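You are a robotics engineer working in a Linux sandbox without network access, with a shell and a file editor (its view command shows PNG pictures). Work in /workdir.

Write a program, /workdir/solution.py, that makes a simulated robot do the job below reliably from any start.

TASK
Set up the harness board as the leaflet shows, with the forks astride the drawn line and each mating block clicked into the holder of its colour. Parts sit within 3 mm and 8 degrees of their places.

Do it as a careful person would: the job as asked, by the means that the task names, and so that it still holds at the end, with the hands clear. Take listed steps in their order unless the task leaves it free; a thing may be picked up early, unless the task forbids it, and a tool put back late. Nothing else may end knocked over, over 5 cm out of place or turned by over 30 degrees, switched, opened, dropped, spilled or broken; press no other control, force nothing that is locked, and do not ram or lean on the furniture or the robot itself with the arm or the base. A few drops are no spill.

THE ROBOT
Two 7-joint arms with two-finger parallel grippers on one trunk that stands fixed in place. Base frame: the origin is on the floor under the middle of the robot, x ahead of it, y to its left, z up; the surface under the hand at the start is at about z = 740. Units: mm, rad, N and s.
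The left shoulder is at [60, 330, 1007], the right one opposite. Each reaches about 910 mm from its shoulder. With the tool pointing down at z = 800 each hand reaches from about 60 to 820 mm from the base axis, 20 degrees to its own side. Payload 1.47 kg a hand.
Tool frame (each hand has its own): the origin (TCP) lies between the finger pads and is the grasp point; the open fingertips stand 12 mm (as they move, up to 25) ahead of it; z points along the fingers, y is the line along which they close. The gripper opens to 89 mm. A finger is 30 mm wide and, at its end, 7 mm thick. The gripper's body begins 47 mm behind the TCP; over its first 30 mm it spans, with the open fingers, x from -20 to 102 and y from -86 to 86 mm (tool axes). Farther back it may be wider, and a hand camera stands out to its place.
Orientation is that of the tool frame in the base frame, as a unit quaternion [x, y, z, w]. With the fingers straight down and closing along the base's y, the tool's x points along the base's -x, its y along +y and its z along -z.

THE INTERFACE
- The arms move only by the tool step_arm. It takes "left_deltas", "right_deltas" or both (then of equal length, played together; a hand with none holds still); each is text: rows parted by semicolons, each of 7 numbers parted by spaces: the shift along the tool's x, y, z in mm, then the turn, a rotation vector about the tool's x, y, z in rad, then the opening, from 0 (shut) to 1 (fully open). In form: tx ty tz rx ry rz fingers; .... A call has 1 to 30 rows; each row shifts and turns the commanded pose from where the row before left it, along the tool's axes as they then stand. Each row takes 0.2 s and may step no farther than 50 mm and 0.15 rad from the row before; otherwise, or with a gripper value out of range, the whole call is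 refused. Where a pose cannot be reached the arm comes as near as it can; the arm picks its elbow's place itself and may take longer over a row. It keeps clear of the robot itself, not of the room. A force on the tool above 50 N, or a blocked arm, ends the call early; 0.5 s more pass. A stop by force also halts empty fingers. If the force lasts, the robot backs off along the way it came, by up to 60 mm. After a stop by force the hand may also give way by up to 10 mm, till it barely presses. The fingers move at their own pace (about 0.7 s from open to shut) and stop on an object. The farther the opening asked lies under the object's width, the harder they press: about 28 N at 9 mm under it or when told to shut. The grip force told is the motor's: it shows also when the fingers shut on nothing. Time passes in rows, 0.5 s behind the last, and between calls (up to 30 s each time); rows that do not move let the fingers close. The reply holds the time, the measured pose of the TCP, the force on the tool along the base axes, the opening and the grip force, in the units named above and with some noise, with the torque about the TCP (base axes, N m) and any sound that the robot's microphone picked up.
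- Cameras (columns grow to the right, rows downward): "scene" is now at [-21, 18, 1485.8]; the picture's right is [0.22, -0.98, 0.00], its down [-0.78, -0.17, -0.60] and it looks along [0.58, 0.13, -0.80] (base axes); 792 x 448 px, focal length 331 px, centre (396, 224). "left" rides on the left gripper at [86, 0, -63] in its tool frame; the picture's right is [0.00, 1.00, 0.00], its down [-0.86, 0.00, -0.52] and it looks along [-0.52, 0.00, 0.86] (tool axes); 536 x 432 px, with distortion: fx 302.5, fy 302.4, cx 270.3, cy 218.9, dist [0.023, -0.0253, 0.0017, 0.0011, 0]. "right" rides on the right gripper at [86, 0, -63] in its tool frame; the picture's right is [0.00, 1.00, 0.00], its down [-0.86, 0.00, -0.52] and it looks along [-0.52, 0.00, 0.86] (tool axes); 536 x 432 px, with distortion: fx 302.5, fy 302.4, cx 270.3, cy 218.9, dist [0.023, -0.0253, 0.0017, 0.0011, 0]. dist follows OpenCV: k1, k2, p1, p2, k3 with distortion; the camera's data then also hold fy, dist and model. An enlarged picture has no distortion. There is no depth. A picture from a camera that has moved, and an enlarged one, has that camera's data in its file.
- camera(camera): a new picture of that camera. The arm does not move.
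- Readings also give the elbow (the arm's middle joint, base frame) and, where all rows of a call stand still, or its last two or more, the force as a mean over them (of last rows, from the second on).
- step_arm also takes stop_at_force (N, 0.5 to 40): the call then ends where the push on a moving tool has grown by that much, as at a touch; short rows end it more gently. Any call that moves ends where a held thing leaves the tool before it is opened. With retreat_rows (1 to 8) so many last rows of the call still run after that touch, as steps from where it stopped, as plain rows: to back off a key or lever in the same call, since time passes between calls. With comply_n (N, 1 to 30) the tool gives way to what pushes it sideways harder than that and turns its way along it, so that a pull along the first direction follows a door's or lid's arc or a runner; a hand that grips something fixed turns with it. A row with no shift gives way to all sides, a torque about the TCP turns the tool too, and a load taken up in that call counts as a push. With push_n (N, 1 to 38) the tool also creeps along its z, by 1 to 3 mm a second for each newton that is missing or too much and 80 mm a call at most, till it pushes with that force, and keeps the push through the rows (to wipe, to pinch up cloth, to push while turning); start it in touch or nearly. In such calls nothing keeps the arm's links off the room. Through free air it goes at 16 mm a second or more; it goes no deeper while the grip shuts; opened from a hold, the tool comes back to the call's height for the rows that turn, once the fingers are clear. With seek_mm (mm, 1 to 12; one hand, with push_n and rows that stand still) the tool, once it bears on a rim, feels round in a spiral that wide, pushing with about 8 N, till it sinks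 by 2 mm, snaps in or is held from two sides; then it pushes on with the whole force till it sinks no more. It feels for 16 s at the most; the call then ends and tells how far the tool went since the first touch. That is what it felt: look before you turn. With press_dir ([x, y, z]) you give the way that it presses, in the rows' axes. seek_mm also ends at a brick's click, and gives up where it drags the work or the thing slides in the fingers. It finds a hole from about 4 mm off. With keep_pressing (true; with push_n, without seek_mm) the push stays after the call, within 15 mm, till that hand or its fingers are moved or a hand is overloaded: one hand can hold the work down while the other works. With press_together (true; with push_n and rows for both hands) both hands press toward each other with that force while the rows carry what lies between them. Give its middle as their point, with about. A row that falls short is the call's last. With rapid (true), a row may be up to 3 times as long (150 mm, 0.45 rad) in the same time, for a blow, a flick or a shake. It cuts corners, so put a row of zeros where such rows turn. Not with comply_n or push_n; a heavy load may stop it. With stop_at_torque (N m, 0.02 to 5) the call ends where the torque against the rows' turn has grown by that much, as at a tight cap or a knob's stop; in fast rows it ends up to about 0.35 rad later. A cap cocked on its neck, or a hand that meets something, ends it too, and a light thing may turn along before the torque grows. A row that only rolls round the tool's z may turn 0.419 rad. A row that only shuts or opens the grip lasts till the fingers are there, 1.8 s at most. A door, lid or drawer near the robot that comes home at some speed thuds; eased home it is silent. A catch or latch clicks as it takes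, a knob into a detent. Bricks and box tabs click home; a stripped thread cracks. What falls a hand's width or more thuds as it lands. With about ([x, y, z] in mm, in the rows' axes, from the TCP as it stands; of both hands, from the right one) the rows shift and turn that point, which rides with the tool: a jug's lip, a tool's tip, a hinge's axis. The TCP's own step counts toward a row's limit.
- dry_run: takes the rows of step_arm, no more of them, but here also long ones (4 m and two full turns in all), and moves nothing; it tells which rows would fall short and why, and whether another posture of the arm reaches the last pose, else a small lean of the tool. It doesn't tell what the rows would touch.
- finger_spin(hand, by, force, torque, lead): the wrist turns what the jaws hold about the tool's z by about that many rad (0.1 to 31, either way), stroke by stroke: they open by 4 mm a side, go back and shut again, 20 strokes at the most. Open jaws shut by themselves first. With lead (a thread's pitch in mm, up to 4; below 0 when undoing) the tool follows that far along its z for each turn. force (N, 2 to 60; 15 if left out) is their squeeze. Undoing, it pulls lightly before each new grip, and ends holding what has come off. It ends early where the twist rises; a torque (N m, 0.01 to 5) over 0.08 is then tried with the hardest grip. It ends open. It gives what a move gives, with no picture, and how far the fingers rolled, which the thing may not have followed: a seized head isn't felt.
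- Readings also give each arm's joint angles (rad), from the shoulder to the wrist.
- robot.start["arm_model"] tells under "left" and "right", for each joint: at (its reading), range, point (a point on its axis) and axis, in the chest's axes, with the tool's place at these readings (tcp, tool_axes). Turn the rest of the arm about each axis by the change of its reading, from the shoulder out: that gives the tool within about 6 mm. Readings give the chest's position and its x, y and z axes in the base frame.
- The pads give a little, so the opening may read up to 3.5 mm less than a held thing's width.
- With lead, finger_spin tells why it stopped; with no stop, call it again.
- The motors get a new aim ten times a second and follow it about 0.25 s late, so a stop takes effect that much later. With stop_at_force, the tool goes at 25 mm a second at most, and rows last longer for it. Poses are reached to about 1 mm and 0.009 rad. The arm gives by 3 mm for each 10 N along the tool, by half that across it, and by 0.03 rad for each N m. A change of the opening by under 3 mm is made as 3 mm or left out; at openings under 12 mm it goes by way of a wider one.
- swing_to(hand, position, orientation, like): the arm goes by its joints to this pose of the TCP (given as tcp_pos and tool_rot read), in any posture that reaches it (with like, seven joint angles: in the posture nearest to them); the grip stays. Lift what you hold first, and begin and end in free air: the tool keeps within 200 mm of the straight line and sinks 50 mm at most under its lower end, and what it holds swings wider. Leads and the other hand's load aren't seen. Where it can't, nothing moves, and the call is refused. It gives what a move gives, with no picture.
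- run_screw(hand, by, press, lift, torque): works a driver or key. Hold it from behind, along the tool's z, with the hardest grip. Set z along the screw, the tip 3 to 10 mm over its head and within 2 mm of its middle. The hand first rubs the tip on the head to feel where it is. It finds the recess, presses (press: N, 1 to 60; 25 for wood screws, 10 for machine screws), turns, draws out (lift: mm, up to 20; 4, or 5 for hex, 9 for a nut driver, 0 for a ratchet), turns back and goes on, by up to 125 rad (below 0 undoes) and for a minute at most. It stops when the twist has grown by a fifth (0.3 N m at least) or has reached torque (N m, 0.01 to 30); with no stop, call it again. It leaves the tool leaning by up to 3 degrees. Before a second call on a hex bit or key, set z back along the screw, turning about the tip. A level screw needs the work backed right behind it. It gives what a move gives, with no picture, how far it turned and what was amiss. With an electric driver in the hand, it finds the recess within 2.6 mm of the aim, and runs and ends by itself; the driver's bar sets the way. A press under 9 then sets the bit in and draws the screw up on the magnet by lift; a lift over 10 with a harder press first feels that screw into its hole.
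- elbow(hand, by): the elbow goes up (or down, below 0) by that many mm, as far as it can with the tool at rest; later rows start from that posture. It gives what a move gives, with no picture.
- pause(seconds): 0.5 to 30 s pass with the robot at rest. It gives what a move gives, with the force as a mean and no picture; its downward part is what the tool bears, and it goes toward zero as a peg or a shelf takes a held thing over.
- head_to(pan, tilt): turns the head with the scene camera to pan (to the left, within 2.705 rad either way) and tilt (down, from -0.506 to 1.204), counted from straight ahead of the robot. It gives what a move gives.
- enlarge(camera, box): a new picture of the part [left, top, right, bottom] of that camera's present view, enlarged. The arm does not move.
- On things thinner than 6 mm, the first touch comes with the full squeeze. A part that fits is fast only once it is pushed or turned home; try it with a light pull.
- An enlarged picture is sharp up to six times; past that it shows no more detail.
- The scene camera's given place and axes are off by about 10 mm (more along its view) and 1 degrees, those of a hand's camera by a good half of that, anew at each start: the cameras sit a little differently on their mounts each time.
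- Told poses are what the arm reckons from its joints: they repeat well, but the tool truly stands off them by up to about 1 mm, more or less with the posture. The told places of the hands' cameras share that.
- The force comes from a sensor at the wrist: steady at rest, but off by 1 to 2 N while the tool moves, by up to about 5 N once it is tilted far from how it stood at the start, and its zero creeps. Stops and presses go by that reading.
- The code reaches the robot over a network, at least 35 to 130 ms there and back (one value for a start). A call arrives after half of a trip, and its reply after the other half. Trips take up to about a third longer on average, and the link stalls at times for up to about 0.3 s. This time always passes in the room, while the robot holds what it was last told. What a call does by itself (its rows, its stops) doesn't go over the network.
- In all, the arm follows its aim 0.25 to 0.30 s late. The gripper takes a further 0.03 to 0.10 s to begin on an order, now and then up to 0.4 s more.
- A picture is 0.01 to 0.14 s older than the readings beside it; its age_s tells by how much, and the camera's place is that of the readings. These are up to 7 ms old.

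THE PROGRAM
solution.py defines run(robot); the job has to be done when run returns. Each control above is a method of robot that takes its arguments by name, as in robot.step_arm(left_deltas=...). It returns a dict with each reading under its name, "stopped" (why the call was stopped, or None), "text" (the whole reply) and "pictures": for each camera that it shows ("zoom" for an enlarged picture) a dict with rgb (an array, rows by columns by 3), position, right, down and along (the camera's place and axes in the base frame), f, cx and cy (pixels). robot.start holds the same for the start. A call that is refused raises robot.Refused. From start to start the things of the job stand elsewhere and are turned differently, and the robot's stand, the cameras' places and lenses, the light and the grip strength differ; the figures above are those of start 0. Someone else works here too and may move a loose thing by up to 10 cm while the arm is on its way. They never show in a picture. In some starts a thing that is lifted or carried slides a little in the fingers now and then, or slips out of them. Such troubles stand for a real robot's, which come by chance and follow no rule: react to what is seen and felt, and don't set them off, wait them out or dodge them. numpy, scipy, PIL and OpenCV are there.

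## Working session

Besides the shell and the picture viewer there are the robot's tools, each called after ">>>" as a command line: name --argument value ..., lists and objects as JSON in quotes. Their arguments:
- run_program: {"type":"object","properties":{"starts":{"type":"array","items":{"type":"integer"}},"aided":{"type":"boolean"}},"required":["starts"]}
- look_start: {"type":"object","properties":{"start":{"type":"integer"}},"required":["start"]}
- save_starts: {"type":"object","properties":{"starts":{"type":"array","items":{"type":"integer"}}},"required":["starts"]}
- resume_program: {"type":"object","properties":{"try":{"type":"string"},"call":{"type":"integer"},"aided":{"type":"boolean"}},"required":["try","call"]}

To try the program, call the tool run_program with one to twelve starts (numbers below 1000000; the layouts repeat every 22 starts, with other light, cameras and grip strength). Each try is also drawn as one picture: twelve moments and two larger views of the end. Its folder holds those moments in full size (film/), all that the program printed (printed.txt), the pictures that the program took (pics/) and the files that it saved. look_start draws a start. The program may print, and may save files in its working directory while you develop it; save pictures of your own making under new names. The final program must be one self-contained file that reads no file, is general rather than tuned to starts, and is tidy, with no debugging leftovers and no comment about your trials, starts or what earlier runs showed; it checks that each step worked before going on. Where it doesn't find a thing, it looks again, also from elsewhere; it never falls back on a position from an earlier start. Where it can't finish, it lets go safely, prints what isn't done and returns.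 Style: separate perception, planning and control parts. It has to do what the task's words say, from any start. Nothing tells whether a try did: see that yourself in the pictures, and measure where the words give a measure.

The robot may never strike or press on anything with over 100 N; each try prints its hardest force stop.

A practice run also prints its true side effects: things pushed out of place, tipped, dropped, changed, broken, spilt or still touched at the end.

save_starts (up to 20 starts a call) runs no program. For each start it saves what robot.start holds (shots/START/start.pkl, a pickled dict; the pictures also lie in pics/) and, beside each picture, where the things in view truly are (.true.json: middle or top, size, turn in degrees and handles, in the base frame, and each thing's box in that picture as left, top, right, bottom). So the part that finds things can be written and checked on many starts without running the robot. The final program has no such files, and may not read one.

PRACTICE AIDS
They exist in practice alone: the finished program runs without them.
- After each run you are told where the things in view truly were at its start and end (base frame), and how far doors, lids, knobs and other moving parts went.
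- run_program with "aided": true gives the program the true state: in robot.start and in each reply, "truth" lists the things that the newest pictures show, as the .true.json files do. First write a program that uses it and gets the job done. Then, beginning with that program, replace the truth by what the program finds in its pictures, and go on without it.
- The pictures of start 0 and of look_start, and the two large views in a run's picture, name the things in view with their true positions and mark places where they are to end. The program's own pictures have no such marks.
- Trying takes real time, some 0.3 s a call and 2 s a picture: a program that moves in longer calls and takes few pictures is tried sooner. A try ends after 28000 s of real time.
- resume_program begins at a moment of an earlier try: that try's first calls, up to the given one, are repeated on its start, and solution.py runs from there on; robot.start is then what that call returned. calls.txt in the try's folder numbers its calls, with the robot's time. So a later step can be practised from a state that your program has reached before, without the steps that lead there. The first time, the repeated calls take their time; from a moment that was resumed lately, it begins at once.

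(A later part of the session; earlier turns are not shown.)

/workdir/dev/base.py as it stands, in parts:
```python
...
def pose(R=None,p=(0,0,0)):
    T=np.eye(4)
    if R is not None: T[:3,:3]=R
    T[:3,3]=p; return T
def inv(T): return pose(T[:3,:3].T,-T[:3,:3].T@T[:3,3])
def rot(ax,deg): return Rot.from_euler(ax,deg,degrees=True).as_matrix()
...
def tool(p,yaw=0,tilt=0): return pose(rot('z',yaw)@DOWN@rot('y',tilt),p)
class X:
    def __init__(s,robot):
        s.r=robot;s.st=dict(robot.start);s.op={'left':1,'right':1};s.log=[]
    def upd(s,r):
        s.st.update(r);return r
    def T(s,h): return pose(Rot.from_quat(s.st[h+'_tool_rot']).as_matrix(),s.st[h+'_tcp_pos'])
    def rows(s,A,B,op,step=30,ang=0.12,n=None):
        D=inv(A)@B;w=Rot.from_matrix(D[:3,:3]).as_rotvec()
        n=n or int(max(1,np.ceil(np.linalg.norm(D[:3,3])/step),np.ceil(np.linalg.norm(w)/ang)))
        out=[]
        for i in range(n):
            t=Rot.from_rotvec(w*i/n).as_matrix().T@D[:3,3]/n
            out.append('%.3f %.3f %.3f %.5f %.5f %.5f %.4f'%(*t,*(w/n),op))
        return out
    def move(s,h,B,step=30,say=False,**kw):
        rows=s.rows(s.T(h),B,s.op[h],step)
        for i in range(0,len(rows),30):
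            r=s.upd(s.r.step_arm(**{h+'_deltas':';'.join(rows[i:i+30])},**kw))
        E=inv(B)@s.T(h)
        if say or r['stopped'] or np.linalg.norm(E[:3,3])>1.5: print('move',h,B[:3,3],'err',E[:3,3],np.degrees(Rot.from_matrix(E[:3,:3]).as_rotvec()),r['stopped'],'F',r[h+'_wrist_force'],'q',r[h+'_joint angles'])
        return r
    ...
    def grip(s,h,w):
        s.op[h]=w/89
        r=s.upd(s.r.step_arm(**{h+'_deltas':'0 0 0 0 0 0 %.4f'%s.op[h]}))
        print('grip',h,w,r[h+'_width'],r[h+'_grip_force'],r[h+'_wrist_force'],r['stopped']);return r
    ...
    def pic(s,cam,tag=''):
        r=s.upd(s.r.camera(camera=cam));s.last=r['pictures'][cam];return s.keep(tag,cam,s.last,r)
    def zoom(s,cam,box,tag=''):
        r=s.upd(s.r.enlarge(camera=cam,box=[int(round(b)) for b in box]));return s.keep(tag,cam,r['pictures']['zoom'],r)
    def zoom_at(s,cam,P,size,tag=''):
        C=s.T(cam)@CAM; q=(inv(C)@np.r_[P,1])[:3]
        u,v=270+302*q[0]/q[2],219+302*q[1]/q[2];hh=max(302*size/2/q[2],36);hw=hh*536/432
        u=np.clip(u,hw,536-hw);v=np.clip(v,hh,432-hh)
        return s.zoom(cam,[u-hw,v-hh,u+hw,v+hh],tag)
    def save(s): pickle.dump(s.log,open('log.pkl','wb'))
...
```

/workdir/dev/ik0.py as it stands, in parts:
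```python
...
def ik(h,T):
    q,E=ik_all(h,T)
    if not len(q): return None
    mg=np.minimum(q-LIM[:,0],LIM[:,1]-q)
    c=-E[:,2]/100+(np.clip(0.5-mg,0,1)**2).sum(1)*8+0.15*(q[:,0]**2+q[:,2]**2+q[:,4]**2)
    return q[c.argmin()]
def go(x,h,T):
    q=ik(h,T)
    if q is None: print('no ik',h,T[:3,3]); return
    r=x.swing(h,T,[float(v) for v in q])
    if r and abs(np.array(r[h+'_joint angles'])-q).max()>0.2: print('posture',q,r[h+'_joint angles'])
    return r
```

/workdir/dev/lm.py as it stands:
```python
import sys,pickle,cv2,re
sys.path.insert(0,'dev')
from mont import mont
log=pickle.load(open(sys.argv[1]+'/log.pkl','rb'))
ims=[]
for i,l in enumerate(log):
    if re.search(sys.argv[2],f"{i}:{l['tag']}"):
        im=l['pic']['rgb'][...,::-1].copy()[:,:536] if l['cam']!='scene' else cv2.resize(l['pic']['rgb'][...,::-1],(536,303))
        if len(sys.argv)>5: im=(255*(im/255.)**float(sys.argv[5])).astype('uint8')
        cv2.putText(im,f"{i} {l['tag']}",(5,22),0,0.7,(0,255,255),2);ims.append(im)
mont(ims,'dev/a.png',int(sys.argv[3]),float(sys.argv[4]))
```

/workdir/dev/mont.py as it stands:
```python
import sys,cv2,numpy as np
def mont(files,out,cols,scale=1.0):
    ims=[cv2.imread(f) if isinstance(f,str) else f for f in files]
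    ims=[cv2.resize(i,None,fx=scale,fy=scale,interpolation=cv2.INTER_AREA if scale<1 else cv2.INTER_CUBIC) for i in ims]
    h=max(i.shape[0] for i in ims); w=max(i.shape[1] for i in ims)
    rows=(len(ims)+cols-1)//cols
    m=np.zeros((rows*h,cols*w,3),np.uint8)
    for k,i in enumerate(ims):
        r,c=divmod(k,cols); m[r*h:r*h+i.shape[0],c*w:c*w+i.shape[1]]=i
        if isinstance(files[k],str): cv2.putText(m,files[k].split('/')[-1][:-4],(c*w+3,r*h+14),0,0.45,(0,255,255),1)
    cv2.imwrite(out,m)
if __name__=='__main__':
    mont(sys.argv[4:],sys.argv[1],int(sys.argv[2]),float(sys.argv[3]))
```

>>> run_program --starts '[0]' --aided true

```text
start 0: the program ran to its end; ended at 123 s after 116 calls; force stops 0; side effects: none; picture: runs/008_start0/film.png
truly, at the start (base frame, mm): harness board middle [524.0, 71.0, 750.0], turned 169.0 degrees; wire fork middle [714.0, 413.0, 771.0], turned 70.0 degrees; wire fork middle [461.0, 428.0, 771.0], turned 162.0 degrees; wire fork middle [636.0, 433.0, 771.0], turned 2.0 degrees; wire fork middle [332.0, 281.0, 771.0], turned 0.0 degrees; wire fork middle [771.0, 409.0, 771.0], turned 12.0 degrees; corner post middle [441.0, 281.0, 770.0], turned -82.0 degrees; corner post middle [890.0, 388.0, 770.0], turned 47.0 degrees; corner post middle [746.0, 234.0, 770.0], turned -166.0 degrees; corner post middle [508.0, 266.0, 770.0], turned -112.0 degrees; green holder middle [458.0, -100.0, 755.0], turned 141.0 degrees; red holder middle [846.0, -183.0, 755.0], turned -164.0 degrees; blue holder middle [782.0, -173.0, 755.0], turned 98.0 degrees; green mating block middle [626.0, -302.0, 749.0], turned -32.0 degrees; red mating block middle [557.0, -250.0, 749.0], turned 56.0 degrees; blue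 mating block middle [738.0, -289.0, 749.0], turned -126.0 degrees
truly, at the end (base frame, mm): harness board middle [523.0, 71.0, 750.0], turned 169.0 degrees; wire fork middle [714.0, 413.0, 771.0], turned 70.0 degrees; wire fork middle [461.0, 428.0, 771.0], turned 162.0 degrees; wire fork middle [636.0, 433.0, 771.0], turned 2.0 degrees; wire fork middle [454.0, 141.0, 772.0], turned 8.0 degrees; wire fork middle [771.0, 409.0, 771.0], turned 12.0 degrees; corner post middle [562.0, 64.0, 776.0], turned -101.0 degrees; corner post middle [890.0, 388.0, 770.0], turned 47.0 degrees; corner post middle [746.0, 234.0, 770.0], turned -166.0 degrees; corner post middle [508.0, 266.0, 770.0], turned -112.0 degrees; green holder middle [458.0, -100.0, 755.0], turned 141.0 degrees; red holder middle [846.0, -183.0, 755.0], turned -164.0 degrees; blue holder middle [782.0, -173.0, 755.0], turned 98.0 degrees; green mating block middle [626.0, -302.0, 749.0], turned -32.0 degrees; red mating block middle [557.0, -250.0, 749.0], turned 56.0 degrees; blue mating block middle [738.0, -289.0, 749.0], turned -126.0 degrees
 0.1, -0.1] q [0.934, 0.264, -0.49, 2.166, 0.183, 0.75, -1.442]
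wire fork [1, 0] 0 e [-0.27  0.08] depth 13.8 [-0.9, 0.1, 0.0] [0.02, -0.01, 0.0] stopped in row 11 (left hand): the force on the tool changed by as much as was asked; the commanded pose now lies on the row's line, as far along as the tool got None
wire fork [-1, 0] 0 e [ 0.   -0.66] depth 0.2 [-0.1, 0.1, 0.1] [-0.02, -0.04, 0.0] stopped in row 5 (left hand): the force on the tool changed by as much as was asked; the commanded pose now lies on the row's line, as far along as the tool got None
wire fork [0, 1] 0 e [-0.2   0.07] depth 13.8 [-0.3, 0.6, 0.3] [0.04, 0.03, 0.0] stopped in row 11 (left hand): the force on the tool changed by as much as was asked; the commanded pose now lies on the row's line, as far along as the tool got None
wire fork [0, -1] 0 e [ 0.33 -0.35] depth 0.1 [-0.1, 0.1, 0.3] [0.0, 0.02, 0.0] stopped in row 6 (left hand): the force on the tool changed by as much as was asked; the commanded pose now lies on the row's line, as far along as the tool got None
wire fork [0, 0] 6 e [-0.39  0.16] depth 0.0 [-0.1, 0.1, 0.4] [0.04, 0.01, 0.0] stopped in row 6 (left hand): the force on the tool changed by as much as was asked; the commanded pose now lies on the row's line, as far along as the tool got None
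wire fork [0, 2] 0 e [0.38 0.18] depth 14.1 [-1.9, 0.9, 6.2] [0.04, 0.06, 0.0] None None
move left [491.  118.3 832. ] err [-0.09  0.52  3.8 ] [0.   0.   0.07] None F [-0.1, -0.3, -0.2] q [0.885, 0.257, -0.436, 2.18, 0.154, 0.737, -1.414]
wire fork [0, -2] 0 e [0.35 0.94] depth -0.1 [-0.3, 0.1, 0.6] [0.03, -0.01, 0.0] stopped in row 6 (left hand): the force on the tool changed by as much as was asked; the commanded pose now lies on the row's line, as far along as the tool got None
wire fork [2, 0] 0 e [-0.06  0.09] depth 0.1 [0.2, 0.1, 0.1] [0.01, 0.04, 0.0] stopped in row 6 (left hand): the force on the tool changed by as much as was asked; the commanded pose now lies on the row's line, as far along as the tool got None
move left [493.4 119.8 832. ] err [ 0.28  1.47 -0.1 ] [ 0.02  0.16 -0.  ] None F [0.1, -0.3, -0.7] q [0.869, 0.248, -0.426, 2.18, 0.154, 0.738, -1.419]
final depth 0.1 [-0.2, 0.2, 0.4] stopped in row 10 (left hand): the force on the tool changed by as much as was asked; the commanded pose now lies on the row's line, as far along as the tool got
grip left 38 38.1 0.2 [0.0, 0.0, -0.2] None
   truth [454.0, 141.0, 772.0] 8.0 76
   truth [523.0, 71.0, 750.0] 169.0 0
```

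```bash
cd /workdir; head -12 runs/008_start0/printed.txt; python3 dev/lm.py runs/008_start0 '.' 6 0.45 0.8
```

```text
[366.4, 282.5, 1086.5]
[366.4, 282.5, 1086.5]
[366.4, 282.5, 1086.5]
[366.4, 282.5, 1086.5]
0.3 [366.4, 282.5, 1086.5];0.3 [366.4, 282.5, 1086.5];0.3 [366.1, 283.8, 1086.1];0.3 [366.1, 283.7, 1086.2];0.3 [366.1, 283.7, 1086.2];0.3 [366.0, 284.6, 1086.5];-1.8 [366.2, 282.3, 1086.7];20 [366.0, 302.3, 1086.7];-20 [366.0, 282.1, 1086.2];20 [366.2, 302.4, 1086.5];-20 [366.7, 282.7, 1086.0];
grip left 36 35.7 0.1 [-0.1, -0.1, -0.1] None
grip left 8 19.7 27.8 [-0.1, -0.1, -0.1] None
corner post [0, 0] 0 e [ 0.12 -0.64] depth 14.2 [-2.6, 0.7, 6.0] [0.12, 0.09, 0.0] None None
['clock: 28.7', "left joints allow a turn about the tool's z of: [2.269, -4.887]"]
move left [563.4  62.4 831. ] err [-0.02  0.92  3.4 ] [ 0.16 -0.02 -0.  ] None F [0.2, 0.0, -0.5] q [0.894, 0.538, -0.464, 1.791, 0.302, 0.881, -1.473]
corner post [1, 0] 0 e [0.63 0.18] depth 13.9 [-0.5, 0.0, 0.6] [-0.04, 0.06, -0.01] stopped in row 11 (left hand): the force on the tool changed by as much as was asked; the commanded pose now lies on the row's line, as far along as the tool got None
corner post [-1, 0] 0 e [-0.49  0.35] depth 0.3 [-0.1, 0.1, 0.9] [0.03, 0.02, 0.01] stopped in row 6 (left hand): the force on the tool changed by as much as was asked; the commanded pose now lies on the row's line, as far along as the tool got None
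```

View /workdir/dev/a.png

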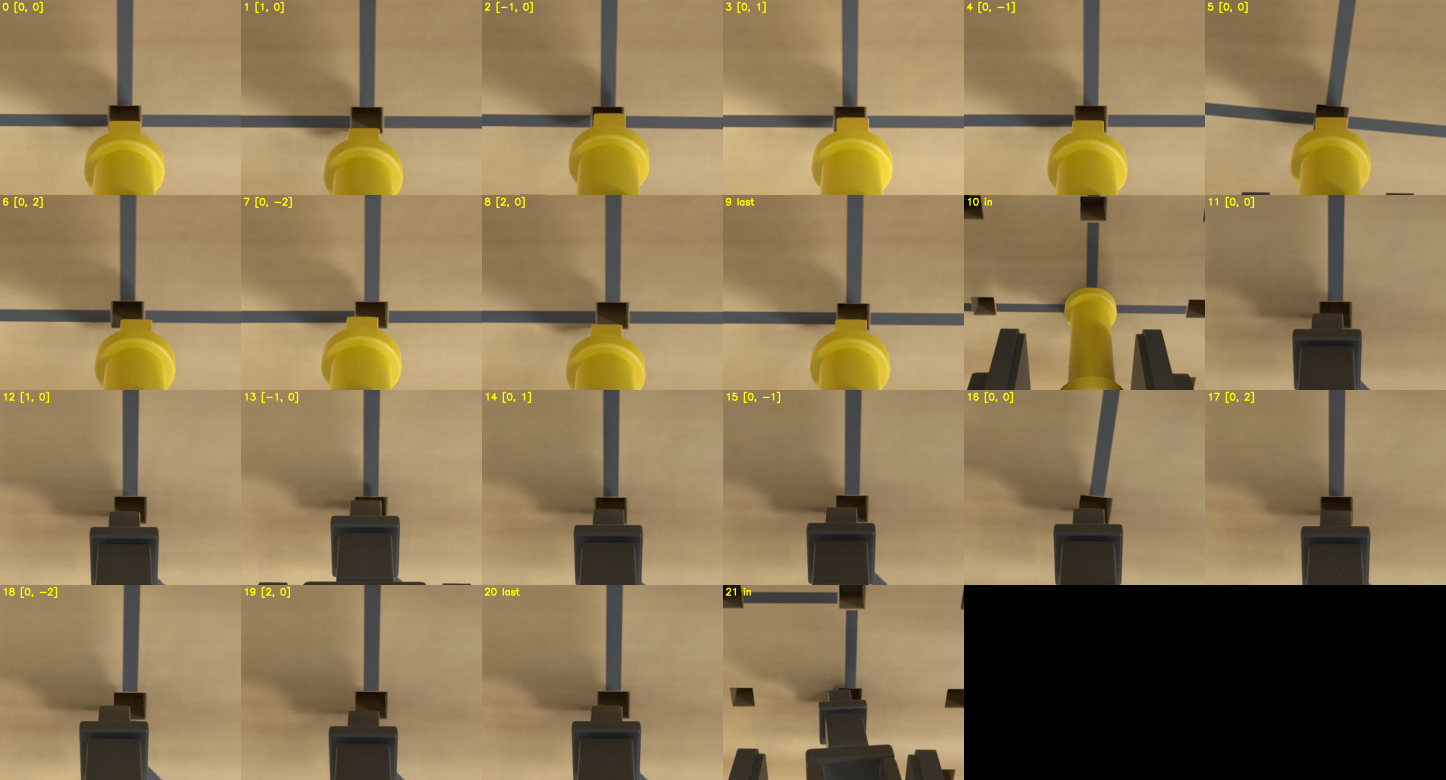

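```bash
cd /workdir; grep -E "^(corner|wire|final)" runs/008_start0/printed.txt | cut -c1-110 | head -12;  python3 - <<'E'
import cv2,glob
f=sorted(glob.glob('runs/008_start0/film/*'));print(f[-1],cv2.imread(f[-1]).shape)
E
ls -l --time-style=full-iso runs/008_start0/pics | sed -n '2p;$p'; ls -l --time-style=full-iso runs/008_start0/solution.py solution.py
```

```text
corner post [0, 0] 0 e [ 0.12 -0.64] depth 14.2 [-2.6, 0.7, 6.0] [0.12, 0.09, 0.0] None None
corner post [1, 0] 0 e [0.63 0.18] depth 13.9 [-0.5, 0.0, 0.6] [-0.04, 0.06, -0.01] stopped in row 11 (left ha
corner post [-1, 0] 0 e [-0.49  0.35] depth 0.3 [-0.1, 0.1, 0.9] [0.03, 0.02, 0.01] stopped in row 6 (left han
corner post [0, 1] 0 e [ 0.1  -0.03] depth 14.0 [-0.1, 0.7, 6.6] [0.05, -0.02, 0.01] None None
corner post [0, -1] 0 e [-0.26 -0.25] depth 14.2 [-0.3, -0.1, 0.3] [0.03, 0.09, 0.01] stopped in row 11 (left 
corner post [0, 0] 6 e [-0.08 -1.04] depth 2.4 [0.7, -0.2, 0.3] [-0.08, -0.01, 0.01] stopped in row 7 (left ha
corner post [0, 2] 0 e [ 0.29 -0.21] depth 14.1 [0.3, -0.4, 5.7] [0.0, -0.05, -0.01] None None
corner post [0, -2] 0 e [-0.34  0.14] depth 0.2 [-0.2, 0.0, 0.6] [0.03, 0.0, 0.0] stopped in row 7 (left hand)
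corner post [2, 0] 0 e [ 0.14 -0.1 ] depth 0.4 [0.3, -0.2, 0.9] [0.01, 0.01, 0.02] stopped in row 6 (left hand
final depth 14.7 [-4.9, 1.7, 15.8] None
wire fork [0, 0] 0 e [ 0.31 -0.14] depth 1.9 [-2.4, 1.5, 1.4] [0.08, 0.14, 0.01] stopped in row 6 (left hand):
wire fork [1, 0] 0 e [-0.27  0.08] depth 13.8 [-0.9, 0.1, 0.0] [0.02, -0.01, 0.0] stopped in row 11 (left hand
runs/008_start0/film/11_123s.png (400, 640, 3)
-rw-r--r-- 1 agent agent    271 1970-01-01 00:00:00.000000000 +0000 000_left.json
-rw-r--r-- 1 agent agent 496066 1970-01-01 00:00:00.000000000 +0000 136_scene.png
-rw-r--r-- 1 agent agent 7780 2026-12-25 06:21:12.384558607 +0000 runs/008_start0/solution.py
-rw-r--r-- 1 agent agent 7780 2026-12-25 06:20:55.437455826 +0000 solution.py
```

```bash
cd /workdir; python3 - <<'E'
s=open('dev/base.py').read()
s=s.replace("s.op={'left':1,'right':1};s.log=[]","s.op={'left':1,'right':1};s.log=[];s.cmd={h:s.T(h) for h in s.op}")
s=s.replace("rows=s.rows(s.T(h),B,s.op[h],step)","rows=s.rows(s.cmd[h],B,s.op[h],step)")
s=s.replace("        E=inv(B)@s.T(h)\n","        E=inv(B)@s.T(h);s.cmd[h]=s.T(h) if r['stopped'] else B.copy()\n")
s=s.replace("return None\n        return r","return None\n        s.cmd[h]=B.copy();return r")
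open('dev/base.py','w').write(s)
E
cat > dev/e5.py <<'E'
def tr(x,name):
    r=x.r.camera(camera='scene');t=[t for t in r['truth'] if t['name']==name]
    if t: t=t[0];print('   truth',name,t['centre'],t['yaw'],t['tilt']);return t
def extra(r): return [l for l in r['text'].split('\n') if not l.startswith(('left','right','chest','head','clock'))]
def run(robot):
    x=X(robot);B=pose(rot('z',169.0),[523.5,70,760]);h='right'
    try:
        x.move('left',tool([250,450,1050]))
        x.pic('scene','s');x.zoom('scene',[375,50,535,180],'leaf')
        x.move(h,tool([500,-150,1000],-60));x.move(h,tool([600,50,950],-40,-30));x.zoom(h,[0,0,536,432],'leaf')
        x.move(h,tool([600,-150,950],30,-30)) ;x.zoom(h,[0,0,536,432],'leaf')
        x.move(h,tool([450,-150,950],-60))
        p=[458,-101];x.grip(h,72);x.move(h,tool(p+[900],-129));x.move(h,tool(p+[779],-129));x.grip(h,40);x.move(h,tool(p+[900],-129))
        H=(B@[60,80,0,1])[:3];x.move(h,tool([*H[:2],880],-101));x.move(h,tool([*H[:2],803],-101),say=True)
        r=x.move(h,tool([*H[:2],781],-101),step=2,stop_at_force=10,say=True);print(extra(r))
        x.grip(h,66);x.move(h,tool([*H[:2],900],-101));t=tr(x,'green holder')
        # block: plug points along yaw-90
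        P=pose(rot('z',56)@rot('x',-90),[557,-251,749])@pose(None,[0,0,-15])
        if (P[:3,2]@[np.cos(np.radians(146)),np.sin(np.radians(146)),0])<0: print('other way')
        G=tool([557,-251,749],-34,-25);G[:3,3]+=-13.5*G[:3,2]+6*P[:3,2]+[0,0,10.5]
        print(G,P[:3,2])
        up=lambda T,d:pose(None,[0,0,d])@T
        x.grip(h,44);x.move(h,up(G,120));x.move(h,G,say=True);x.grip(h,12);x.zoom_at(h,[557,-251,749],70,'held');x.move(h,up(G,150))
        for yaw in range(0,360,30):
            Q=pose(rot('z',yaw),[470,-250,740]);T=Q@inv(P)@G;print(yaw,ik(h,T),T[:3,2])
        Q=pose(rot('z',-90),[470,-250,740]);T=Q@inv(P)@G
        if T[0,2]<0: Q=pose(rot('z',90),[470,-250,740]);T=Q@inv(P)@G
        go(x,h,up(T,150));x.move(h,up(T,4),say=True);x.pic('scene','stand');x.zoom_at(h,[470,-250,755],70,'stand')
        r=x.move(h,up(T,-4),step=1,stop_at_force=4,say=True);x.grip(h,44);x.move(h,up(T,150));t=tr(x,'red mating block')
        p=[t['centre'][0],t['centre'][1]-1]
        go(x,h,tool(p+[900],180));x.move(h,tool(p+[779],180),say=True);x.grip(h,12);x.move(h,tool(p+[900],180));x.move(h,tool([*H[:2],880],-101))
        x.move(h,tool([*H[:2],819],-101),say=True);x.zoom_at(h,[*H[:2],776],70,'over')
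        for k in range(22):
            r=x.move(h,up(x.cmd[h],-1));print(k,r['right_tcp_pos'],r['right_wrist_force'],extra(r))
            if r['right_wrist_force'][2]>32: break
        x.zoom_at(h,[*H[:2],776],70,'in');x.grip(h,44);x.move(h,up(x.cmd[h],100));tr(x,'red mating block')
    finally: x.save()
E
cat dev/base.py dev/ik0.py dev/e5.py > solution.py
```

```text
(no output)
```

>>> run_program --starts '[0]' --aided true

```text
start 0: the program ran to its end; ended at 82 s after 67 calls; force stops 0; side effects: none; picture: runs/009_start0/film.png
truly, at the start (base frame, mm): harness board middle [524.0, 71.0, 750.0], turned 169.0 degrees; wire fork middle [714.0, 413.0, 771.0], turned 70.0 degrees; wire fork middle [461.0, 428.0, 771.0], turned 162.0 degrees; wire fork middle [636.0, 433.0, 771.0], turned 2.0 degrees; wire fork middle [332.0, 281.0, 771.0], turned 0.0 degrees; wire fork middle [771.0, 409.0, 771.0], turned 12.0 degrees; corner post middle [441.0, 281.0, 770.0], turned -82.0 degrees; corner post middle [890.0, 388.0, 770.0], turned 47.0 degrees; corner post middle [746.0, 234.0, 770.0], turned -166.0 degrees; corner post middle [508.0, 266.0, 770.0], turned -112.0 degrees; green holder middle [458.0, -100.0, 755.0], turned 141.0 degrees; red holder middle [846.0, -183.0, 755.0], turned -164.0 degrees; blue holder middle [782.0, -173.0, 755.0], turned 98.0 degrees; green mating block middle [626.0, -302.0, 749.0], turned -32.0 degrees; red mating block middle [557.0, -250.0, 749.0], turned 56.0 degrees; blue mating block middle [738.0, -289.0, 749.0], turned -126.0 degrees
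truly, at the end (base frame, mm): harness board middle [524.0, 71.0, 750.0], turned 169.0 degrees; wire fork middle [714.0, 413.0, 771.0], turned 70.0 degrees; wire fork middle [461.0, 428.0, 771.0], turned 162.0 degrees; wire fork middle [636.0, 433.0, 771.0], turned 2.0 degrees; wire fork middle [332.0, 281.0, 771.0], turned 0.0 degrees; wire fork middle [771.0, 409.0, 771.0], turned 12.0 degrees; corner post middle [441.0, 281.0, 770.0], turned -82.0 degrees; corner post middle [890.0, 388.0, 770.0], turned 47.0 degrees; corner post middle [746.0, 234.0, 770.0], turned -166.0 degrees; corner post middle [508.0, 266.0, 770.0], turned -112.0 degrees; green holder middle [450.0, 4.0, 761.0], turned 169.0 degrees; red holder middle [846.0, -183.0, 755.0], turned -164.0 degrees; blue holder middle [782.0, -173.0, 755.0], turned 98.0 degrees; green mating block middle [626.0, -302.0, 749.0], turned -32.0 degrees; red mating block middle [452.0, 7.0, 791.0], turned -11.0 degrees; blue mating block middle [738.0, -289.0, 749.0], turned -126.0 degrees
] err [ 1.32  1.13 -7.4 ] [ 0.16 -0.02  0.2 ] None F [-3.1, -2.0, 12.7] q [0.49, 0.363, 0.227, 2.049, -0.113, 0.744, -0.59]
10 [450.7, 4.0, 815.4] [-3.1, -2.0, 12.7] []
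move right [449.34   2.92 807.  ] err [ 1.46  1.31 -8.4 ] [ 0.16 -0.02  0.2 ] None F [-3.9, -2.7, 15.1] q [0.49, 0.365, 0.227, 2.047, -0.113, 0.744, -0.59]
11 [450.9, 4.1, 815.4] [-3.9, -2.7, 15.1] []
move right [449.34   2.92 806.  ] err [ 1.61  1.58 -9.4 ] [0.18 0.15 0.2 ] None F [-4.2, -3.3, 16.5] q [0.489, 0.365, 0.227, 2.047, -0.112, 0.742, -0.592]
12 [451.2, 4.2, 815.4] [-4.2, -3.3, 16.5] []
move right [449.34   2.92 805.  ] err [  1.73   1.66 -10.4 ] [0.27 0.22 0.2 ] None F [-3.4, -3.3, 17.9] q [0.489, 0.363, 0.227, 2.049, -0.112, 0.74, -0.592]
13 [451.3, 4.3, 815.4] [-3.4, -3.3, 17.9] []
move right [449.34   2.92 804.  ] err [  1.85   1.74 -11.4 ] [0.1  0.23 0.2 ] None F [-4.2, -4.0, 19.8] q [0.489, 0.365, 0.227, 2.049, -0.113, 0.74, -0.59]
14 [451.4, 4.4, 815.4] [-4.2, -4.0, 19.8] []
move right [449.34   2.92 803.  ] err [  1.97   1.82 -12.3 ] [0.1  0.23 0.2 ] None F [-5.1, -4.7, 21.6] q [0.49, 0.365, 0.227, 2.049, -0.113, 0.738, -0.59]
15 [451.5, 4.5, 815.3] [-5.1, -4.7, 21.6] []
move right [449.34   2.92 802.  ] err [  2.08   1.9  -13.3 ] [0.02 0.16 0.2 ] None F [-6.1, -5.5, 23.5] q [0.49, 0.365, 0.225, 2.049, -0.115, 0.738, -0.588]
16 [451.6, 4.6, 815.3] [-6.1, -5.5, 23.5] []
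move right [449.34   2.92 801.  ] err [  2.2    1.98 -14.3 ] [0.03 0.32 0.2 ] None F [-6.8, -6.3, 25.6] q [0.49, 0.365, 0.225, 2.049, -0.115, 0.737, -0.588]
17 [451.7, 4.7, 815.3] [-6.8, -6.3, 25.6] []
move right [449.34   2.92 800.  ] err [  1.97   1.82 -15.1 ] [-0.13  0.34  0.2 ] None F [-7.4, -6.7, 27.2] q [0.49, 0.365, 0.225, 2.049, -0.115, 0.735, -0.588]
18 [451.5, 4.5, 815.1] [-7.4, -6.7, 27.2] []
move right [449.34   2.92 799.  ] err [  2.94   2.14 -16.  ] [-0.2   0.43  0.2 ] None F [-7.5, -6.5, 28.5] q [0.49, 0.367, 0.225, 2.049, -0.117, 0.733, -0.588]
19 [452.0, 5.4, 815.0] [-7.5, -6.5, 28.5] []
move right [449.34   2.92 798.  ] err [  2.96   2.24 -16.9 ] [-0.11  0.5   0.2 ] None F [-7.5, -6.2, 29.8] q [0.49, 0.365, 0.225, 2.051, -0.117, 0.728, -0.588]
20 [452.1, 5.4, 814.9] [-7.5, -6.2, 29.8] []
move right [449.34   2.92 797.  ] err [  3.31   2.48 -17.5 ] [-0.35  0.6   0.12] None F [-8.0, -6.6, 31.0] q [0.49, 0.367, 0.227, 2.051, -0.117, 0.726, -0.588]
21 [452.4, 5.7, 814.5] [-8.0, -6.6, 31.0] []
grip right 44 43.9 0.0 [-0.3, -0.2, 0.2] None
   truth red mating block [452.0, 7.0, 791.0] -11.0 180
```

```bash
cd /workdir; head -40 runs/009_start0/printed.txt | cut -c1-200; python3 dev/lm.py runs/009_start0 '.' 5 0.6 0.8
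```

```text
grip right 72 72.1 0.2 [0.0, -0.1, 0.0] None
grip right 40 56.1 28.6 [0.2, -0.4, 0.6] None
move right [449.34   2.92 880.  ] err [0.81 1.13 0.6 ] [-0.16  0.02  0.03] None F [0.2, -0.2, 0.2] q [-0.3, 0.497, 1.126, 1.977, -0.539, 1.004, -0.295]
move right [449.34   2.92 803.  ] err [0.23 0.22 0.1 ] [ 0.07 -0.09  0.03] None F [-0.1, 0.0, -0.1] q [-0.195, 0.632, 0.983, 2.021, -0.7, 0.869, -0.195]
move right [449.34   2.92 781.  ] err [-0.56  0.38 -4.7 ] [-0.05 -0.48  0.03] stopped in row 11 (right hand): the force on the tool changed by as much as was asked; the commanded pose now lies on the 
["stopped in row 11 (right hand): the force on the tool changed by as much as was asked; the commanded pose now lies on the row's line, as far along as the tool got"]
grip right 66 66.0 0.0 [0.0, -0.2, 0.0] None
   truth green holder [449.0, 4.0, 761.0] 169.0 0
[[  -0.75    0.56    0.35  547.3 ]
 [   0.51    0.83   -0.24 -244.45]
 [  -0.42    0.     -0.91  771.74]
 [   0.      0.      0.      1.  ]] [-0.83  0.56  0.  ]
grip right 44 43.9 0.0 [0.0, -0.1, 0.1] None
move right [ 547.3  -244.45  891.74] err [1.56 0.18 1.63] [-0.1   0.51  0.07] None F [-0.3, 0.2, 0.6] q [-1.127, 0.298, 1.44, 2.286, -0.981, 0.764, -1.564]
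move right [ 547.3  -244.45  771.74] err [2.09 0.57 1.6 ] [-0.44  0.25  0.04] None F [-0.3, 0.1, 0.9] q [-0.709, 0.583, 0.972, 2.267, -1.464, 0.737, -1.187]
grip right 12 27.9 27.9 [-0.1, -0.2, 1.0] None
move right [ 547.3  -244.45  921.74] err [ 1.27 -0.4   1.1 ] [-0.44  0.25  0.04] None F [-0.4, 0.0, 0.6] q [-1.337, 0.255, 1.658, 2.276, -0.874, 0.789, -1.656]
0 [-0.71  0.62  0.38  2.19  0.94  1.13 -2.67] [-0.    0.91 -0.42]
30 [-0.48  0.83  0.28  1.74  0.55  1.49 -2.61] [-0.45  0.78 -0.42]
60 [-0.31  1.08  0.35  1.27  0.2   1.84 -2.64] [-0.78  0.45 -0.42]
90 [-0.2   1.38  0.75  0.84 -0.38  2.21 -2.7 ] [-0.91  0.   -0.42]
120 [ 0.63  1.3  -0.62  0.94  0.2   2.11  2.67] [-0.78 -0.45 -0.42]
150 [ 0.72  1.01 -0.28  1.39 -0.32  1.76  2.64] [-0.45 -0.78 -0.42]
180 [ 0.86  0.76 -0.22  1.86 -0.68  1.41  2.64] [-0.   -0.91 -0.42]
210 [ 1.09  0.56 -0.36  2.3  -1.1   1.07  2.73] [ 0.45 -0.78 -0.42]
240 [ 0.88  0.87  0.02  2.49  1.32 -1.2   0.23] [ 0.78 -0.45 -0.42]
270 [ 1.62  0.57 -0.99  2.82 -2.69  0.88 -2.67] [ 0.91 -0.   -0.42]
300 [-0.71  0.98  0.37  2.79 -0.68 -1.31 -0.69] [ 0.78  0.45 -0.42]
330 [-0.27  0.39 -0.06  2.55  1.68  1.13 -2.92] [ 0.45  0.78 -0.42]
move right [ 447.26 -250.    770.71] err [ 0.45 -0.2   0.27] [-0.1  -0.   -0.06] None F [-0.2, -0.2, 1.4] q [0.473, 0.937, -0.026, 2.779, 0.405, -1.651, 0.26]
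move right [ 447.26 -250.    762.71] err [ 5.99 -0.3  -2.53] [-0.1   0.25 -0.06] stopped in row 5 (right hand): the force on the tool changed by as much as was asked; the commanded pose now lies on th
grip right 44 43.5 0.1 [0.0, -0.1, 2.1] None
   truth red mating block [467.0, -249.0, 755.0] -90.0 180
move right [ 467. -250.  779.] err [-0.1 -0.7  0.3] [ 0.11 -0.23 -0.  ] None F [-0.1, -0.3, 0.2] q [0.237, 0.178, -0.04, 2.45, 0.019, 0.517, 0.18]
grip right 12 27.9 28.0 [0.1, -0.5, 1.2] None
move right [449.34   2.92 819.  ] err [ 0.05 -0.15  0.5 ] [0.09 0.07 0.2 ] None F [-0.2, -0.2, -0.3] q [0.49, 0.351, 0.227, 2.056, -0.11, 0.747, -0.592]
0 [449.4, 2.9, 817.4] [-0.3, 0.0, 0.0] []
1 [449.3, 2.9, 817.4] [-0.2, 0.0, 0.0] []
2 [449.4, 3.1, 816.1] [-0.2, -0.1, 0.0] []
3 [449.6, 3.1, 815.6] [-0.1, 0.2, 1.1] []
```

View /workdir/dev/a.png

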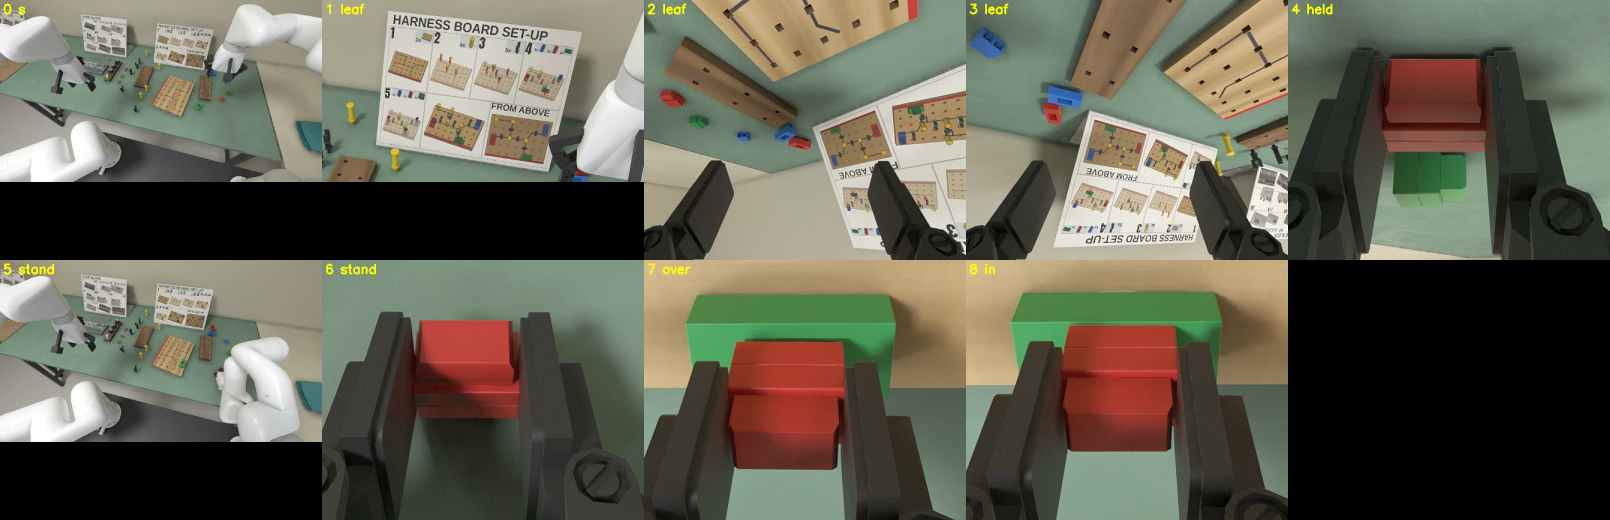

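```bash
cd /workdir; python3 - <<'E'
s=open('dev/e5.py').read()
s=s.replace("rot('x',-90),[557","rot('x',90),[557").replace("-34,-25)","146,-25)")
s=s.replace("        x.pic('scene','s');x.zoom('scene',[375,50,535,180],'leaf')\n","").replace("        for yaw in range(0,360,30):\n            Q=pose(rot('z',yaw),[470,-250,740]);T=Q@inv(P)@G;print(yaw,ik(h,T),T[:3,2])\n","")
s=s.replace("        x.move(h,tool([500,-150,1000],-60));x.move(h,tool([600,50,950],-40,-30));x.zoom(h,[0,0,536,432],'leaf')\n        x.move(h,tool([600,-150,950],30,-30)) ;x.zoom(h,[0,0,536,432],'leaf')\n","")
s=s.replace("x.grip(h,44);x.move(h,up(G,120))","x.grip(h,44);go(x,h,up(G,120))")
s=s.replace("r=x.move(h,up(x.cmd[h],-1));","r=x.upd(robot.step_arm(right_deltas='0 0 1.5 0 0 0 %f'%x.op[h]));x.cmd[h]=up(x.cmd[h],-1.5);").replace("range(22)","range(30)")
s=s.replace("x.zoom_at(h,[*H[:2],776],70,'over')","x.zoom_at(h,[*H[:2],776],70,'over');x.move(h,pose(None,[0,1,0])@x.cmd[h])")
s=s.replace("        print(G,P[:3,2])\n","")
open('dev/e5.py','w').write(s)
E
cat dev/base.py dev/ik0.py dev/e5.py > solution.py
```

```text
(no output)
```

>>> run_program --starts '[0]' --aided true

```text
start 0: the program ran to its end; ended at 66 s after 55 calls; force stops 0; side effects: none; picture: runs/010_start0/film.png
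truly, at the start (base frame, mm): harness board middle [524.0, 71.0, 750.0], turned 169.0 degrees; wire fork middle [714.0, 413.0, 771.0], turned 70.0 degrees; wire fork middle [461.0, 428.0, 771.0], turned 162.0 degrees; wire fork middle [636.0, 433.0, 771.0], turned 2.0 degrees; wire fork middle [332.0, 281.0, 771.0], turned 0.0 degrees; wire fork middle [771.0, 409.0, 771.0], turned 12.0 degrees; corner post middle [441.0, 281.0, 770.0], turned -82.0 degrees; corner post middle [890.0, 388.0, 770.0], turned 47.0 degrees; corner post middle [746.0, 234.0, 770.0], turned -166.0 degrees; corner post middle [508.0, 266.0, 770.0], turned -112.0 degrees; green holder middle [458.0, -100.0, 755.0], turned 141.0 degrees; red holder middle [846.0, -183.0, 755.0], turned -164.0 degrees; blue holder middle [782.0, -173.0, 755.0], turned 98.0 degrees; green mating block middle [626.0, -302.0, 749.0], turned -32.0 degrees; red mating block middle [557.0, -250.0, 749.0], turned 56.0 degrees; blue mating block middle [738.0, -289.0, 749.0], turned -126.0 degrees
truly, at the end (base frame, mm): harness board middle [524.0, 71.0, 750.0], turned 169.0 degrees; wire fork middle [714.0, 413.0, 771.0], turned 70.0 degrees; wire fork middle [461.0, 428.0, 771.0], turned 162.0 degrees; wire fork middle [636.0, 433.0, 771.0], turned 2.0 degrees; wire fork middle [332.0, 281.0, 771.0], turned 0.0 degrees; wire fork middle [771.0, 409.0, 771.0], turned 12.0 degrees; corner post middle [441.0, 281.0, 770.0], turned -82.0 degrees; corner post middle [890.0, 388.0, 770.0], turned 47.0 degrees; corner post middle [746.0, 234.0, 770.0], turned -166.0 degrees; corner post middle [508.0, 266.0, 770.0], turned -112.0 degrees; green holder middle [450.0, 4.0, 761.0], turned 169.0 degrees; red holder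 middle [846.0, -183.0, 755.0], turned -164.0 degrees; blue holder middle [782.0, -173.0, 755.0], turned 98.0 degrees; green mating block middle [625.0, -304.0, 749.0], turned -32.0 degrees; red mating block middle [454.0, 6.0, 785.0], turned -157.0 degrees; blue mating block middle [738.0, -289.0, 749.0], turned -126.0 degrees
-0.9 ] [-0.16  0.02 -0.13] None F [-0.1, -0.3, -0.4] q [0.923, 0.38, -0.222, 2.063, 0.124, 0.71, -0.757]
move right [449.34   2.92 781.  ] err [-0.05  0.38 -4.4 ] [-0.02 -0.16  0.03] stopped in row 11 (right hand): the force on the tool changed by as much as was asked; the commanded pose now lies on the row's line, as far along as the tool got F [-0.1, -1.3, 0.9] q [0.911, 0.419, -0.209, 2.068, 0.134, 0.668, -0.766]
["stopped in row 11 (right hand): the force on the tool changed by as much as was asked; the commanded pose now lies on the row's line, as far along as the tool got"]
grip right 66 66.0 0.1 [0.3, 0.1, 0.1] None
   truth green holder [449.0, 4.0, 761.0] 169.0 0
other way
grip right 44 43.9 0.0 [0.1, -0.1, -0.2] None
move right [ 566.7  -257.55  771.74] err [-0.14  0.55  0.55] [-0.08 -0.09 -0.05] None F [0.2, -0.8, -0.6] q [-0.024, 0.668, 0.073, 1.67, 0.227, 1.173, 0.506]
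grip right 12 11.9 0.0 [0.4, -0.6, -0.5] None
move right [ 447.26 -250.    770.71] err [-0.88  0.6   0.01] [ 0. -0. -0.] None F [-0.2, -0.3, 2.0] q [0.48, 0.944, -0.035, 2.78, 0.4, -1.655, 0.267]
move right [ 447.26 -250.    762.71] err [ 1.24 -0.1  -0.87] [ 0.    0.09 -0.  ] None F [-0.6, 0.2, 4.8] q [0.508, 0.97, -0.056, 2.765, 0.41, -1.656, 0.295]
grip right 44 43.9 0.0 [0.0, -1.4, 5.1] None
   truth red mating block [651.0, -265.0, 749.0] 127.0 90
move right [ 651. -266.  779.] err [ 0.3 -0.4 -0.7] [-0.23  0.11 -0.  ] None F [0.1, -0.1, 0.2] q [0.115, 0.648, -0.007, 1.693, 0.0, 0.801, 0.11]
grip right 12 37.1 27.9 [0.1, -0.1, 0.6] None
move right [449.34   2.92 819.  ] err [ 0.29 -0.5   0.6 ] [0.02 0.16 0.12] None F [0.0, -0.2, 0.2] q [0.379, 0.361, 0.344, 2.059, -0.175, 0.747, -0.546]
0 [449.5, 4.3, 817.0] [0.1, -0.5, 0.0] []
1 [449.5, 4.2, 815.8] [-0.1, -0.2, 0.3] []
2 [449.4, 4.3, 815.2] [-0.5, -0.8, 2.4] []
3 [449.6, 4.5, 815.2] [-1.1, -1.4, 4.9] []
4 [449.8, 4.9, 815.3] [-2.3, -2.3, 8.7] []
5 [449.8, 4.9, 815.2] [-1.4, -1.2, 9.3] []
6 [449.9, 4.9, 815.2] [-3.0, -2.7, 13.2] []
7 [450.0, 5.0, 815.2] [-3.8, -3.5, 15.4] []
8 [450.5, 5.3, 814.6] [-4.6, -4.3, 18.5] []
9 [451.2, 5.7, 814.5] [-4.4, -4.2, 19.3] []
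10 [451.4, 5.9, 814.4] [-4.9, -5.1, 21.6] []
11 [451.6, 6.0, 814.2] [-5.7, -4.8, 23.3] []
12 [451.7, 6.0, 814.0] [-5.9, -5.4, 26.1] []
13 [451.8, 6.3, 813.6] [-6.6, -5.8, 28.3] []
14 [452.1, 6.5, 813.4] [-7.6, -6.5, 30.2] []
15 [452.6, 6.9, 813.4] [-8.6, -7.3, 33.4] []
grip right 44 43.5 0.0 [0.1, -0.2, 0.3] None
   truth red mating block [454.0, 6.0, 785.0] -157.0 84
```

```bash
cd /workdir; head -18 runs/010_start0/printed.txt | tail -11| cut -c1-200; python3 dev/lm.py runs/010_start0 '.' 5 0.6 0.8
```

```text
other way
grip right 44 43.9 0.0 [0.1, -0.1, -0.2] None
move right [ 566.7  -257.55  771.74] err [-0.14  0.55  0.55] [-0.08 -0.09 -0.05] None F [0.2, -0.8, -0.6] q [-0.024, 0.668, 0.073, 1.67, 0.227, 1.173, 0.506]
grip right 12 11.9 0.0 [0.4, -0.6, -0.5] None
move right [ 447.26 -250.    770.71] err [-0.88  0.6   0.01] [ 0. -0. -0.] None F [-0.2, -0.3, 2.0] q [0.48, 0.944, -0.035, 2.78, 0.4, -1.655, 0.267]
move right [ 447.26 -250.    762.71] err [ 1.24 -0.1  -0.87] [ 0.    0.09 -0.  ] None F [-0.6, 0.2, 4.8] q [0.508, 0.97, -0.056, 2.765, 0.41, -1.656, 0.295]
grip right 44 43.9 0.0 [0.0, -1.4, 5.1] None
   truth red mating block [651.0, -265.0, 749.0] 127.0 90
move right [ 651. -266.  779.] err [ 0.3 -0.4 -0.7] [-0.23  0.11 -0.  ] None F [0.1, -0.1, 0.2] q [0.115, 0.648, -0.007, 1.693, 0.0, 0.801, 0.11]
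grip right 12 37.1 27.9 [0.1, -0.1, 0.6] None
move right [449.34   2.92 819.  ] err [ 0.29 -0.5   0.6 ] [0.02 0.16 0.12] None F [0.0, -0.2, 0.2] q [0.379, 0.361, 0.344, 2.059, -0.175, 0.747, -0.546]
```

View /workdir/dev/a.png

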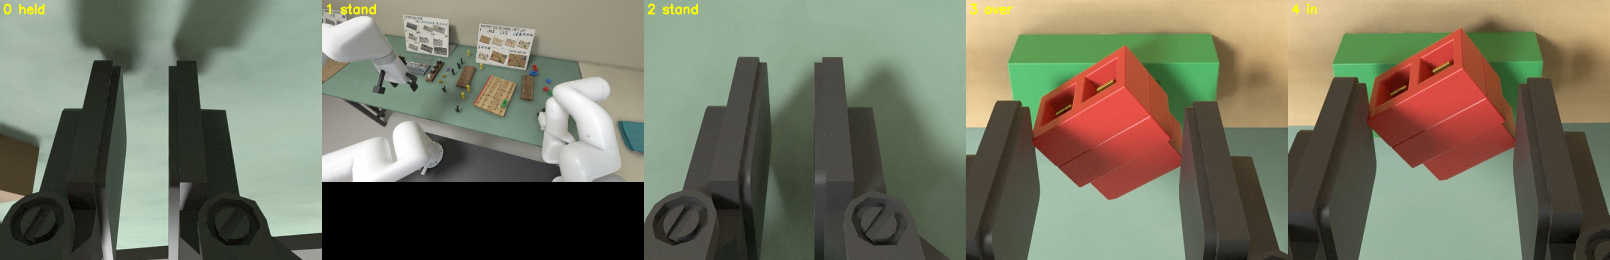

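```bash
cd /workdir; python3 - <<'E'
s=open('dev/e5.py').read()
s=s.replace("rot('z',56)@rot('x',90),[557,-251,749]","rot('z',-32)@rot('x',90),[626,-303,749]").replace("tool([557,-251,749],146,-25)","tool([626,-303,749],58,-25)").replace("[557,-251,749]","[626,-303,749]").replace("red mating","green mating")
s=s.replace("x.move(h,G,say=True)","tr(x,'green mating block');x.move(h,G,say=True)").replace("[470,-250,","[450,-380,")
open('dev/e5.py','w').write(s)
E
cat dev/base.py dev/ik0.py dev/e5.py > solution.py
```

```text
(no output)
```

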